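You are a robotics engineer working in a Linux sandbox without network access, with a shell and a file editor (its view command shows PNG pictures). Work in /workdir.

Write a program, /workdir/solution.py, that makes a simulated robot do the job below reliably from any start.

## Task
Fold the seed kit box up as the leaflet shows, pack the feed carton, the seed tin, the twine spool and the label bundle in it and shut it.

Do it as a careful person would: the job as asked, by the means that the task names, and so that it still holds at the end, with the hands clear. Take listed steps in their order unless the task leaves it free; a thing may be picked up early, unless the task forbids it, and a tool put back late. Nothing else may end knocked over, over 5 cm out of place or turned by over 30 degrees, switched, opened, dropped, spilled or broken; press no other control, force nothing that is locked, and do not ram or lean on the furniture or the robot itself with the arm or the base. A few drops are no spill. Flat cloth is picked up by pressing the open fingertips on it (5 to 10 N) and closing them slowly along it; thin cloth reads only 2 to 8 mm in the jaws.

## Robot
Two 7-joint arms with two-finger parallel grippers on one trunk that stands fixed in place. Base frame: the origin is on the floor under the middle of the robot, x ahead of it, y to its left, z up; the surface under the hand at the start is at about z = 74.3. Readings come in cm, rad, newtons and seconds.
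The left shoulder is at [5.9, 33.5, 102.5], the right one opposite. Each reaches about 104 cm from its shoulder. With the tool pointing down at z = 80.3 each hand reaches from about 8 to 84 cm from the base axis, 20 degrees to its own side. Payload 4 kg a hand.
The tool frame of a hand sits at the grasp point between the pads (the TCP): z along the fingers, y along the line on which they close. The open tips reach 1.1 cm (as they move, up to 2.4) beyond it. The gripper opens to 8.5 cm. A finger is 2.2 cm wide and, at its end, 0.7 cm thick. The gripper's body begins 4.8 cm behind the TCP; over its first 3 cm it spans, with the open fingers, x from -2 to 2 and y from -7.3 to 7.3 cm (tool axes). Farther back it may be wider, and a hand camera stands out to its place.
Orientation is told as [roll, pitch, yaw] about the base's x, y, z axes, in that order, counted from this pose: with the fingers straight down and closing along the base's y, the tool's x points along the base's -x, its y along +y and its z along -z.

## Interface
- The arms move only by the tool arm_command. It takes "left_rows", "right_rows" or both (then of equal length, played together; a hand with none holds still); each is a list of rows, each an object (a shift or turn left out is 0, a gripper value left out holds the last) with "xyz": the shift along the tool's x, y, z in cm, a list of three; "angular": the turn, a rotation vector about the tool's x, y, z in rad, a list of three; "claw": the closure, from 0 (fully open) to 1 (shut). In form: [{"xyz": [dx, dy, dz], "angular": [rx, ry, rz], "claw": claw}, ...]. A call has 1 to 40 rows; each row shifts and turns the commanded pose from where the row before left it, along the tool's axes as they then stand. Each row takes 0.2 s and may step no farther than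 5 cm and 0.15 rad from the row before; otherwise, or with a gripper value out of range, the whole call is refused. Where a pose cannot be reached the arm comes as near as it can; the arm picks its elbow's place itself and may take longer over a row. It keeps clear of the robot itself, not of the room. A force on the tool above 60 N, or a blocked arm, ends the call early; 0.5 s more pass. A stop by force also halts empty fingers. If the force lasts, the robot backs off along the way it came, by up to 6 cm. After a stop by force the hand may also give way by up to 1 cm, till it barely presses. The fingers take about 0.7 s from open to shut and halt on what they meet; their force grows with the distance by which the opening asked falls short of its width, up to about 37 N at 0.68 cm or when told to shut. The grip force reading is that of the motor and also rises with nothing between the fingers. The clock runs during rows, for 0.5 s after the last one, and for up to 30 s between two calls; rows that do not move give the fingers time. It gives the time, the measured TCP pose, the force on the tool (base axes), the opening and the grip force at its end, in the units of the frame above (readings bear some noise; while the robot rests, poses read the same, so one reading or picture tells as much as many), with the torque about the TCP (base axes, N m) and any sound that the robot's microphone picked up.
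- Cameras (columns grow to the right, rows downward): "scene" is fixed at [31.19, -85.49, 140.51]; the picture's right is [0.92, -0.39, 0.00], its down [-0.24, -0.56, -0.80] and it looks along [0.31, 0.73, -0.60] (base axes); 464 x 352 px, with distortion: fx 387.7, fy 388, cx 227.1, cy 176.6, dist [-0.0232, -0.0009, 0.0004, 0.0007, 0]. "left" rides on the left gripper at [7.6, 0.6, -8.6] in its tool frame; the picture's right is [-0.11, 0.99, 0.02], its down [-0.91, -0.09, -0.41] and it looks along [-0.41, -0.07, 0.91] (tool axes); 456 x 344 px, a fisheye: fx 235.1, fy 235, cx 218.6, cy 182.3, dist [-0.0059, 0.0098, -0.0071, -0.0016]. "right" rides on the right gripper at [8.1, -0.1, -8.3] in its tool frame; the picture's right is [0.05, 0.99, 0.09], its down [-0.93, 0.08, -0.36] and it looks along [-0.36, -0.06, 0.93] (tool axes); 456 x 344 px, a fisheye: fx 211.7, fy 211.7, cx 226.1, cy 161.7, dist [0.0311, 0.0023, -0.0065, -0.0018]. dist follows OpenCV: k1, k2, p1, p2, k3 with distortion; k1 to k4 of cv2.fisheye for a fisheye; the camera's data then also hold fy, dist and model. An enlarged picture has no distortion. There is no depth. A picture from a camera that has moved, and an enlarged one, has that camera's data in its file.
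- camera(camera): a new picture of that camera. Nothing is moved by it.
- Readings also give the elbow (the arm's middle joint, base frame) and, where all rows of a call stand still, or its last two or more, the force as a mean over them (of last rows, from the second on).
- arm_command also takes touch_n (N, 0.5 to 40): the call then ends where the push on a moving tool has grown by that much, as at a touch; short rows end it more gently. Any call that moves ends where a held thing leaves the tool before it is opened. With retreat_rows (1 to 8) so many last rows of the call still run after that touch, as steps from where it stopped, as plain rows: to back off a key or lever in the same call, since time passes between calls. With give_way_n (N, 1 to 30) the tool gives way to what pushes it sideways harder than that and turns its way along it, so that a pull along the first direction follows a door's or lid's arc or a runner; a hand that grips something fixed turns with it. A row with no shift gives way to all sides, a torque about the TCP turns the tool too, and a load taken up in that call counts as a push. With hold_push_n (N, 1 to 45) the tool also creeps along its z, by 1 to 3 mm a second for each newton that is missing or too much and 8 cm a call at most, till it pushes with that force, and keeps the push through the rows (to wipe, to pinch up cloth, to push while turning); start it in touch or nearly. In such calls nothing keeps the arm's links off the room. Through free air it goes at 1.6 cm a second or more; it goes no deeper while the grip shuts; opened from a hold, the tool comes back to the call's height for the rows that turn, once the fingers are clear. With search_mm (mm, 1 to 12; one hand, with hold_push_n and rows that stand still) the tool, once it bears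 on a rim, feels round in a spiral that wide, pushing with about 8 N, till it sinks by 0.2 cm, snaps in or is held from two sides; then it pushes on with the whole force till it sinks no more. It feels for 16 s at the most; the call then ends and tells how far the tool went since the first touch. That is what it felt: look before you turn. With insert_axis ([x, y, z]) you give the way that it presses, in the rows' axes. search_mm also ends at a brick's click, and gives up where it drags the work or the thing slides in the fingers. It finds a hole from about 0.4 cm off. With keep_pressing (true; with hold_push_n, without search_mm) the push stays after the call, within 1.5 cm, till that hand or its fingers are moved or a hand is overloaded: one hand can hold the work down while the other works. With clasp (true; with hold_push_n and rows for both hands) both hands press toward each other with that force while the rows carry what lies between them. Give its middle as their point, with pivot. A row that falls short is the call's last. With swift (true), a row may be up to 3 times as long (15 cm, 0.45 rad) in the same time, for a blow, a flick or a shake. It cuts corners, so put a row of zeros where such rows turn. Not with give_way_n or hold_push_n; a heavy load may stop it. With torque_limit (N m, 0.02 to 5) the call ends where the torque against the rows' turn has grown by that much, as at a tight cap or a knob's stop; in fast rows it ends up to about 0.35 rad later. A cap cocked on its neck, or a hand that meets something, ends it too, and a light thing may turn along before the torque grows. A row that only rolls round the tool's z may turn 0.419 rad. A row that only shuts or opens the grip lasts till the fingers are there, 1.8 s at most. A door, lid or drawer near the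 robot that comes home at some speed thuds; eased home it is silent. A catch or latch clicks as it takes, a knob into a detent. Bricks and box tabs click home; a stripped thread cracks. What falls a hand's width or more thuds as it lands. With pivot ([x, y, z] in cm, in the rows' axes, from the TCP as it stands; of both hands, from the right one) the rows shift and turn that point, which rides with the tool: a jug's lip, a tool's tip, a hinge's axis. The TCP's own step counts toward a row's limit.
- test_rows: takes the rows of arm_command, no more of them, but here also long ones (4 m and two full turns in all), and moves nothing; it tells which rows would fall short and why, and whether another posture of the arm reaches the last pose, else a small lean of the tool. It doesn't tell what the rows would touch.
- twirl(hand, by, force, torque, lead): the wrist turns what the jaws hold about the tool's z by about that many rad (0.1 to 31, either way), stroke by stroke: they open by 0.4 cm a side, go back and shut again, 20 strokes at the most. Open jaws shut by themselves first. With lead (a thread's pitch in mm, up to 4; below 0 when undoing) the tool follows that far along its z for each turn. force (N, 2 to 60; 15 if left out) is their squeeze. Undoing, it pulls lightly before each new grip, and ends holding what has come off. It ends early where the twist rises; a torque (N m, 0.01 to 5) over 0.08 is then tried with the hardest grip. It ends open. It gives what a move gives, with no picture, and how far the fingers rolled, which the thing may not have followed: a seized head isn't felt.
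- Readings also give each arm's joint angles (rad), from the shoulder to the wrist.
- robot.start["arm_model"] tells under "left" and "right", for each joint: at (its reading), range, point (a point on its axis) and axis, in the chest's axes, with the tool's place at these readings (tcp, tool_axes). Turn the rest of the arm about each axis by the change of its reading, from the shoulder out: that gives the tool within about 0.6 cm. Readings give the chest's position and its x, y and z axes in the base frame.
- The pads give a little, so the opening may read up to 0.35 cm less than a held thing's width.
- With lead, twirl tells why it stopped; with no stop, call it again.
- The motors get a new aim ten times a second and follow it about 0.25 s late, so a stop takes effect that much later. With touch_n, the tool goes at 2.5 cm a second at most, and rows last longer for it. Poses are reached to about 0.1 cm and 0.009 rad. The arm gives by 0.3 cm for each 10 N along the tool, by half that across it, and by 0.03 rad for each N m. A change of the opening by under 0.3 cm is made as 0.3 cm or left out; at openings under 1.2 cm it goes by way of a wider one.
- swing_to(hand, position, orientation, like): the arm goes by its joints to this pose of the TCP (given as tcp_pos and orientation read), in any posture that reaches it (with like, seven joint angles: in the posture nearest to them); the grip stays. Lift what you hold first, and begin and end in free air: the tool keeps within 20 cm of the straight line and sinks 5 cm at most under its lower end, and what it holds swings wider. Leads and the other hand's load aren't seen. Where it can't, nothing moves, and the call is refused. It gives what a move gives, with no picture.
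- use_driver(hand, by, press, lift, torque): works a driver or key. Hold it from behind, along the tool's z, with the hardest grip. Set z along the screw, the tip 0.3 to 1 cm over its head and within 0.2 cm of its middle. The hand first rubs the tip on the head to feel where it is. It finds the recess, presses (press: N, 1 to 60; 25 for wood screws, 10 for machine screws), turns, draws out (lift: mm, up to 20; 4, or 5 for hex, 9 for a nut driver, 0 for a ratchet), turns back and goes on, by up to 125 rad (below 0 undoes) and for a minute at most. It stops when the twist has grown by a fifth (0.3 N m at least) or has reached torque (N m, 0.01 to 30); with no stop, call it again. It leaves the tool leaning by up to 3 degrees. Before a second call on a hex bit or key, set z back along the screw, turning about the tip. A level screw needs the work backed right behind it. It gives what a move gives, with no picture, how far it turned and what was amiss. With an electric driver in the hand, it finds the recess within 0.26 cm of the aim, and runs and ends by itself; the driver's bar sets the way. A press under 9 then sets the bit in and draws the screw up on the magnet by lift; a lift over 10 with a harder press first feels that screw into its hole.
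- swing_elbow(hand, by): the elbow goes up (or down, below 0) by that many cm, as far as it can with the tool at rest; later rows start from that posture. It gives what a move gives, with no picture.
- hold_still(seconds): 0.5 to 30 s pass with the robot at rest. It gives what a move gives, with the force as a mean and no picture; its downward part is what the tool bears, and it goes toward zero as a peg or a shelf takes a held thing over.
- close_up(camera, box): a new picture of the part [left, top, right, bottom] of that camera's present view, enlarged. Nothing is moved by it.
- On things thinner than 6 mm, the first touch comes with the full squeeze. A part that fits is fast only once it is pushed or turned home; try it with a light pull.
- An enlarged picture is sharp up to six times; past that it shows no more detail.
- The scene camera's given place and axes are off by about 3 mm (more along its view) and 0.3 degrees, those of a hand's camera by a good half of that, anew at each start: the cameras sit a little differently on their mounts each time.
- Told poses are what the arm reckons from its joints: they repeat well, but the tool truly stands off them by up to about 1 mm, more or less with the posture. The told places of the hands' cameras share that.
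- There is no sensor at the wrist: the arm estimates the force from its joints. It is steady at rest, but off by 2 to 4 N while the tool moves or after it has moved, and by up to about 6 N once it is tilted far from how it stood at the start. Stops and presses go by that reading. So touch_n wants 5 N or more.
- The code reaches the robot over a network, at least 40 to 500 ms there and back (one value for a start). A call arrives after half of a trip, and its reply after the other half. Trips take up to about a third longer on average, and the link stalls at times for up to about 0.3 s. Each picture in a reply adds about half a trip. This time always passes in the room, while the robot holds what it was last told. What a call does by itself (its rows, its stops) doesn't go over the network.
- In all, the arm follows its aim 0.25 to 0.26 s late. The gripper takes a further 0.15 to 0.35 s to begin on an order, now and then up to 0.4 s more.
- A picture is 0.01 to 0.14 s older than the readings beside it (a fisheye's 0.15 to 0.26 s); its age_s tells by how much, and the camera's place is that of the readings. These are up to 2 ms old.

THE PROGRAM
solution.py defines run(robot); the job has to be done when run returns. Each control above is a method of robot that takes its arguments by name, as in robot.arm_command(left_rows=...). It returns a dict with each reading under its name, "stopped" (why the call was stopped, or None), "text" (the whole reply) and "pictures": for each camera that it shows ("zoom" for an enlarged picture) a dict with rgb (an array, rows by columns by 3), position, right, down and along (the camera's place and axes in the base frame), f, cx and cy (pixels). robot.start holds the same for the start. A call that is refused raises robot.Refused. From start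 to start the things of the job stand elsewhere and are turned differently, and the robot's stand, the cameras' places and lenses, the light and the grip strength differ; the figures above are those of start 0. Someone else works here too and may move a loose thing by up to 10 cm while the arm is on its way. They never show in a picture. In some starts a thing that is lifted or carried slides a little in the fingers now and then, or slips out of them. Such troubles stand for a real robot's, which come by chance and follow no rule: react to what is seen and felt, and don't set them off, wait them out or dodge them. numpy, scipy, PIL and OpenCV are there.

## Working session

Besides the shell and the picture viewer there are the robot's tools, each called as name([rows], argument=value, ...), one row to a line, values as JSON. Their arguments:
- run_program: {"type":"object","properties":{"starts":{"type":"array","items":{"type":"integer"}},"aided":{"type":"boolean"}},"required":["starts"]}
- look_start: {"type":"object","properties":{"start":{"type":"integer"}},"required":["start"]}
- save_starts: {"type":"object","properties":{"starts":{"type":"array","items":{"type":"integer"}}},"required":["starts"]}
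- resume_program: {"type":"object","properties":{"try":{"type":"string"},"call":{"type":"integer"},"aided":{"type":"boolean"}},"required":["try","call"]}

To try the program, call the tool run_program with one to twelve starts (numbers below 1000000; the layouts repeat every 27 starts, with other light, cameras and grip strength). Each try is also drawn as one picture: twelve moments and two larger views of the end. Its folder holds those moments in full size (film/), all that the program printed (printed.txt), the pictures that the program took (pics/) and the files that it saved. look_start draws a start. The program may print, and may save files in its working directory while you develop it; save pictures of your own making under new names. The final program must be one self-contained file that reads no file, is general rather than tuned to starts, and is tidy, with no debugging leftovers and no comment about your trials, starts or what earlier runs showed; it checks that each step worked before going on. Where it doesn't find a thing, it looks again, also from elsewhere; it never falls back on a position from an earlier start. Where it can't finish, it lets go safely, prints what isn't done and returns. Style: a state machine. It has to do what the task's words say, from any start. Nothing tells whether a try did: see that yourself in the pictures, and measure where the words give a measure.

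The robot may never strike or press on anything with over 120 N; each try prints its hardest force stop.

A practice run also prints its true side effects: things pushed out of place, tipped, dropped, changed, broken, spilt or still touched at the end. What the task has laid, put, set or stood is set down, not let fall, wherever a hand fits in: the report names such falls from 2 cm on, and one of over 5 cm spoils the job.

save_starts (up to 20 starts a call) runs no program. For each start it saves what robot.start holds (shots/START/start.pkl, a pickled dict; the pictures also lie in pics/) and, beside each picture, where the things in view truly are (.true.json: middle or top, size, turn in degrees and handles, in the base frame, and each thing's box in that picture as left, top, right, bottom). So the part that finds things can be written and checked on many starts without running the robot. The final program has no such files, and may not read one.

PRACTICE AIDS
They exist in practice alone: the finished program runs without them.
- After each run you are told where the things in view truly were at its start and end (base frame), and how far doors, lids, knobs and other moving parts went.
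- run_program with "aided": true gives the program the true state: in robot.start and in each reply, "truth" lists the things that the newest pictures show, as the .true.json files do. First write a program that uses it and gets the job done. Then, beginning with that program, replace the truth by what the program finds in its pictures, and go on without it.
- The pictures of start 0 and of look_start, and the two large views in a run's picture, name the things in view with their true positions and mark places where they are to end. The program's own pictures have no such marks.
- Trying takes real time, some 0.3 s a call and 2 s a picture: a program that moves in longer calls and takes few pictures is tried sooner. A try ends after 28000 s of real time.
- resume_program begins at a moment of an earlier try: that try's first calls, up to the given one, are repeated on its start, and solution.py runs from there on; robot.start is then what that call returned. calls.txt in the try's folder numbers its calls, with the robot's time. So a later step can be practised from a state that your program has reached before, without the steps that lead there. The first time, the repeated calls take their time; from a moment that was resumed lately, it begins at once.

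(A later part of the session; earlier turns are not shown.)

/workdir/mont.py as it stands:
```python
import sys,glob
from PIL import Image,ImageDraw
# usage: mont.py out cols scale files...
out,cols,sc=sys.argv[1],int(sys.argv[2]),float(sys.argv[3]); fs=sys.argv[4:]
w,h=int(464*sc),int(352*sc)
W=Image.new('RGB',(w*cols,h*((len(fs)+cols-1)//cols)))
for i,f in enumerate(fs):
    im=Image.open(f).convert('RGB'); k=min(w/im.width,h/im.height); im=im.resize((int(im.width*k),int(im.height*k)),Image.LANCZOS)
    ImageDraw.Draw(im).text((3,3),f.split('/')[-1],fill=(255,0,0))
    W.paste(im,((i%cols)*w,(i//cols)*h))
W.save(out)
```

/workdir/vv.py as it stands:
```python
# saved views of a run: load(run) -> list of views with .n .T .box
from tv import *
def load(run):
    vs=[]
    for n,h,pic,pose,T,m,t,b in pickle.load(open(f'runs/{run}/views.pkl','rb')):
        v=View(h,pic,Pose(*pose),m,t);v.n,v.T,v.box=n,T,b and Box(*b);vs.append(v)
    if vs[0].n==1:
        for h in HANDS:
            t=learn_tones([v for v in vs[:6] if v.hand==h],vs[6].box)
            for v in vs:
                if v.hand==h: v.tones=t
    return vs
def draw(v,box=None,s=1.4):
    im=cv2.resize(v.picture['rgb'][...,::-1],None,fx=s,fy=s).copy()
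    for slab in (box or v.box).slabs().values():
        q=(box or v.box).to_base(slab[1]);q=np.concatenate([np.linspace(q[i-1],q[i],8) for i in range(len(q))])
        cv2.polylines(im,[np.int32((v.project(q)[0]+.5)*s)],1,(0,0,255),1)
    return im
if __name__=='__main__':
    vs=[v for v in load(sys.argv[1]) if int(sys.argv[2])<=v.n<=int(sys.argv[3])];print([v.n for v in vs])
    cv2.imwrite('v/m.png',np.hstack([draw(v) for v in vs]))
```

```bash
cd /workdir && F=""; for s in 8100 8371 8644 8916 9189 9460; do F="$F $(ls runs/074_start$s/pics/*.png | tail -5 | head -3 | tr '\n' ' ')"; done; python3 mont.py v/m1.png 6 0.72 $F; F=""; for s in 9731 10005 10276 10548 10820 11093; do F="$F $(ls runs/074_start$s/pics/*.png | tail -5 | head -3 | tr '\n' ' ')"; done; python3 mont.py v/m2.png 6 0.72 $F; cmp solution.py bak/073/solution_final.py && echo same; grep -il "thud" runs/07[34]_*/calls.txt
```

```text
same
```

View /workdir/v/m1.png

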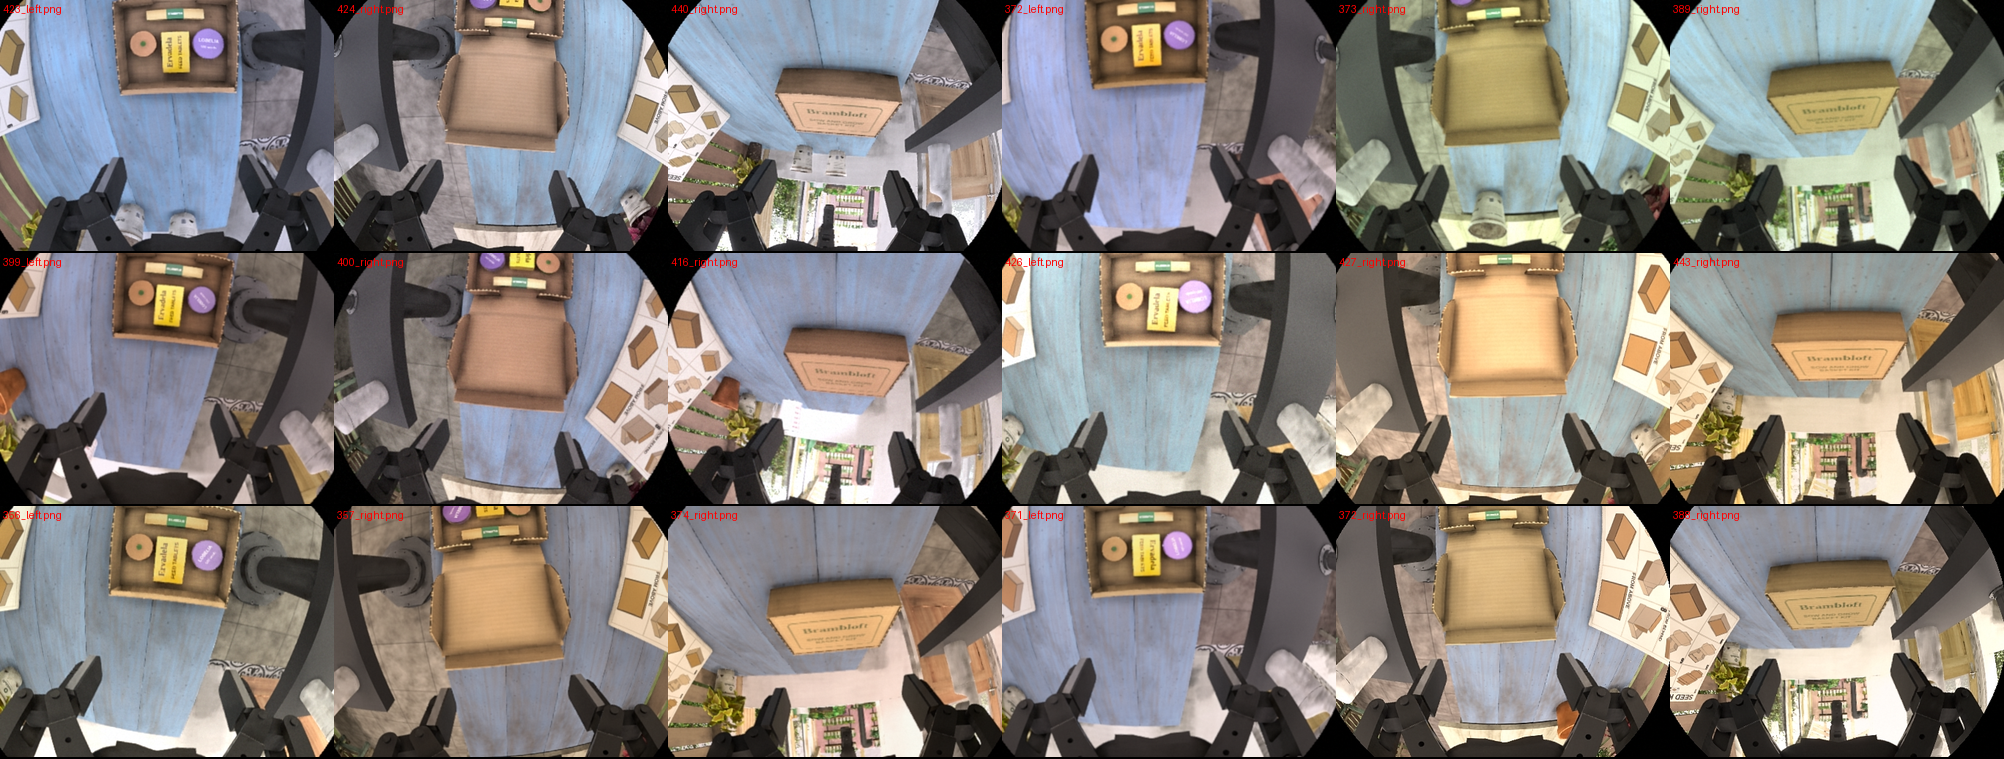

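View /workdir/v/m2.png

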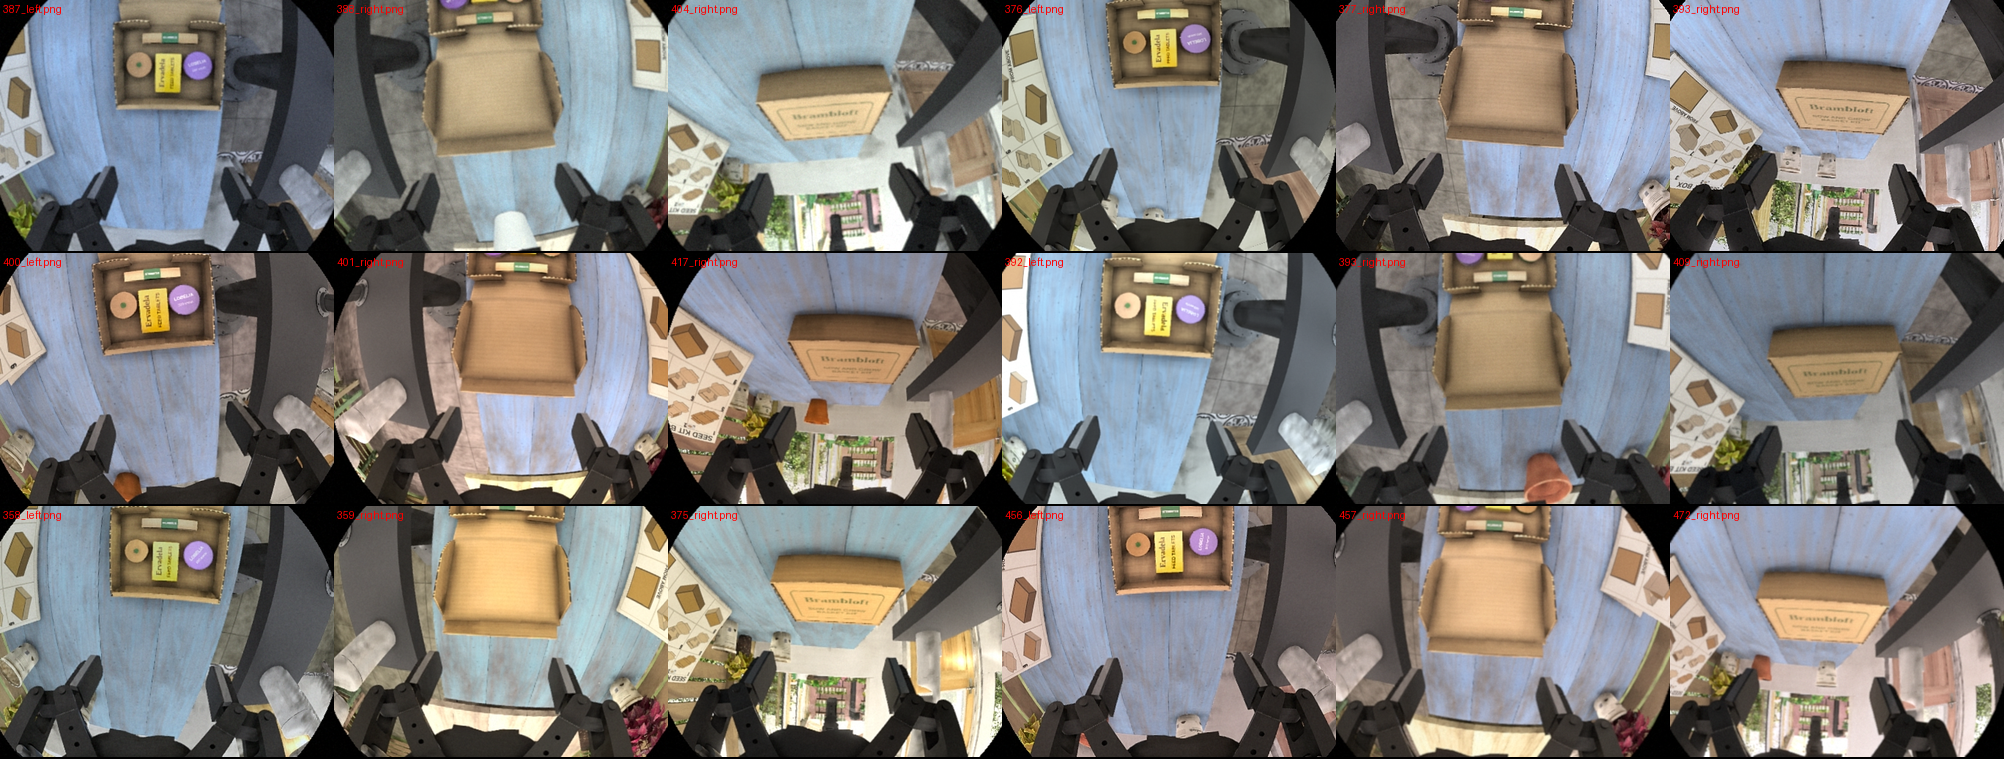

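```bash
cd /workdir && cat ul.py | head -50; for s in 10276 11093; do echo == $s; ls runs/074_start$s/pics/*.png | head -34 | xargs -n1 basename | tr '\n' ' '; echo; done; sed -n 15,70p runs/074_start10276/calls.txt | cut -c1-170
```

```text
# replays the survey of an unaided run offline; replay(run) -> close views with .box, cached in v/ul_RUN.pkl
from vv import *
import os,warnings;warnings.simplefilter('ignore')
FOLDS={("side",-1):89,("side",1):89,("front ear",-1):90,("front ear",1):90,("back ear",-1):90,("back ear",1):90,'front':90,'top':90,'inner':90,'back':37,('wing',-1):89,('wing',1):89,'flap':58}
LIDP={"back","lid","flap",("wing",-1),("wing",1)}
def pics(run):
    out=[]
    for f in sorted(glob.glob(f'runs/{run}/pics/*.png')):
        n=os.path.basename(f)[:-4]
        if n[:3]=='000': continue
        j=json.load(open(f[:-4]+'.json'));p={k:np.array(v) if k in('position','right','down','along') else v for k,v in j.items()};p['rgb']=cv2.imread(f)[...,::-1]
        out.append((n,n[4:],p))
    F=lambda q:np.array([q[k] for k in ('right','down','along')]).T
    ref={h:(p,Pose(np.array([42,24*SIDES[h],106.]),upright(0),8.5)) for n,h,p in out[2:4]}
    res=[]
    for n,h,p in out:
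        r,pose=ref[h];R=F(p)@F(r).T
        res.append((n,h,p,Pose(p['position']+R@(pose.tip-r['position']),R@pose.axes,8.5)))
    return res
def replay(run):
    P=pics(run);c=f'v/ul_{run}.pkl'
    if not os.path.exists(c):
        views=[View(h,p,pose,np.zeros(6),None) for n,h,p,pose in P[:8]]
        for f in (0,1): learn_tones(views[f:6:2])
        rough=search_box(views[2:6],Box((54,0,74),90,{}),range(0,360,4),22)
        tones={h:learn_tones(views[f:6:2],rough) for f,h in enumerate(HANDS)}
        for v in views: v.tones=tones[v.hand]
        box=fit_box(views[:6],rough,free_height=True)[0];box.origin[2]=views[6].pose.tip[2]-22
        mounts=calibrate(views,box);box=fit_box(views[-2:],box)[0];z=box.origin[2]
        looks={}
        for i in range(8,len(P)-1):
            a,b=P[i][3],P[i+1][3]
            if P[i][1]=='left' and P[i+1][1]=='right' and abs(abs(a.tip[2]-b.tip[2])-2)<.4 and abs(np.linalg.norm((a.tip-b.tip)[:2])-31)<.6:
                fr,bk=(a,b) if a.tip[2]<b.tip[2] else (b,a);d=(fr.tip-bk.tip)/31
                looks[i]=Box((*(fr.tip-9*d)[:2],z),bearing(d),{})
        boxes={}
        for i in range(8,len(P)):
            if P[i][3].tip[2]-z<15:
                before=[k for k in looks if k<i]
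                if len(before)>=11:
                    k=before[-1]
                    if not looks[k].folds:
                        looks[k]=fit_box([View(h,p,pose,mounts[h],tones[h]) for n,h,p,pose in P[k:k+2]],looks[k].folded(FOLDS),LIDP)[0]
                    b=looks[k]
                else: b=box
                boxes[i]=(b.origin,b.heading,b.folds)
        pickle.dump((tones,mounts,boxes),open(c,'wb'))
    tones,mounts,boxes=pickle.load(open(c,'rb'));vs=[]
    for i,(n,h,p,pose) in enumerate(P):
        v=View(h,p,pose,mounts[h],tones[h]);v.n=n;v.box=Box(*boxes[i]) if i in boxes else None;vs.append(v)
== 10276
000_left.png 000_right.png 000_scene.png 001_left.png 002_right.png 008_left.png 009_right.png 011_left.png 013_right.png 018_left.png 019_right.png 023_right.png 025_right.png 038_left.png 039_right.png 058_left.png 059_right.png 076_left.png 077_right.png 093_left.png 094_right.png 116_left.png 117_right.png 145_left.png 146_right.png 172_left.png 173_right.png 198_left.png 199_right.png 227_left.png 228_right.png 236_left.png 237_right.png 255_left.png 
== 11093
000_left.png 000_right.png 000_scene.png 001_left.png 002_right.png 008_left.png 009_right.png 011_left.png 012_right.png 018_left.png 019_right.png 023_right.png 025_right.png 039_left.png 040_right.png 047_right.png 050_right.png 063_right.png 066_right.png 078_left.png 079_right.png 096_left.png 097_right.png 112_left.png 113_right.png 129_left.png 130_right.png 156_left.png 157_right.png 177_left.png 178_right.png 204_left.png 205_right.png 230_left.png 
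15 34.2 s camera
16 38.5 s arm_command
17 40.4 s arm_command
18 40.6 s camera
19 42.7 s arm_command
20 42.9 s camera
21 46.1 s arm_command
22 48.9 s arm_command
23 52.3 s arm_command
24 54.6 s arm_command
25 56.7 s arm_command
26 58.4 s arm_command
27 60.5 s arm_command
28 65.8 s arm_command
29 66.0 s camera
30 66.3 s camera
31 69.8 s arm_command
32 70.9 s swing_elbow
33 71.9 s swing_elbow
34 75.1 s swing_to
35 77.7 s swing_to
36 84.5 s arm_command
37 86.6 s arm_command
38 92.3 s arm_command
39 94.6 s arm_command
40 97.9 s arm_command
41 100.2 s arm_command
42 105.1 s arm_command
43 105.3 s camera
44 105.6 s camera
45 109.0 s arm_command
46 110.4 s swing_elbow
47 111.4 s swing_elbow
48 113.0 s arm_command
49 115.5 s arm_command
50 117.0 s arm_command
51 118.6 s arm_command
52 121.1 s arm_command
53 122.6 s arm_command
54 125.1 s swing_to
55 127.3 s swing_to
56 132.1 s arm_command
57 132.2 s camera
58 132.5 s camera
59 135.9 s arm_command
60 136.9 s swing_elbow
61 137.9 s swing_elbow
62 140.9 s swing_to
63 143.5 s swing_to
64 150.2 s arm_command
65 152.3 s arm_command
66 153.8 s arm_command
67 156.1 s arm_command
68 159.4 s arm_command
69 161.7 s arm_command
70 166.6 s arm_command
```

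```bash
cd /workdir && A=runs/074_start10276/pics; B=runs/074_start11093/pics; python3 mont.py v/m.png 6 0.72 $A/038_left.png $A/039_right.png $A/058_left.png $A/059_right.png $A/093_left.png $A/094_right.png $B/078_left.png $B/079_right.png $B/096_left.png $B/097_right.png $B/129_left.png $B/130_right.png
```

```text
(no output)
```

View /workdir/v/m.png

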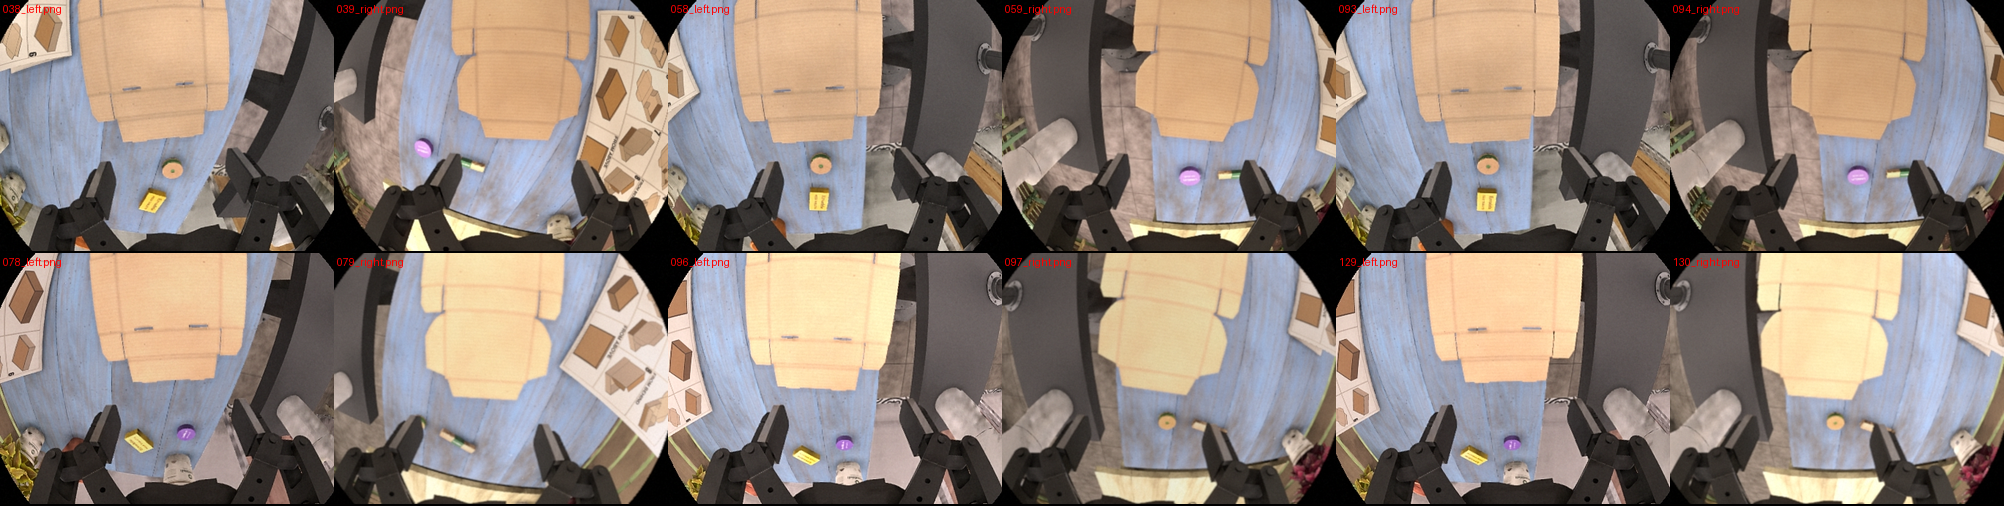

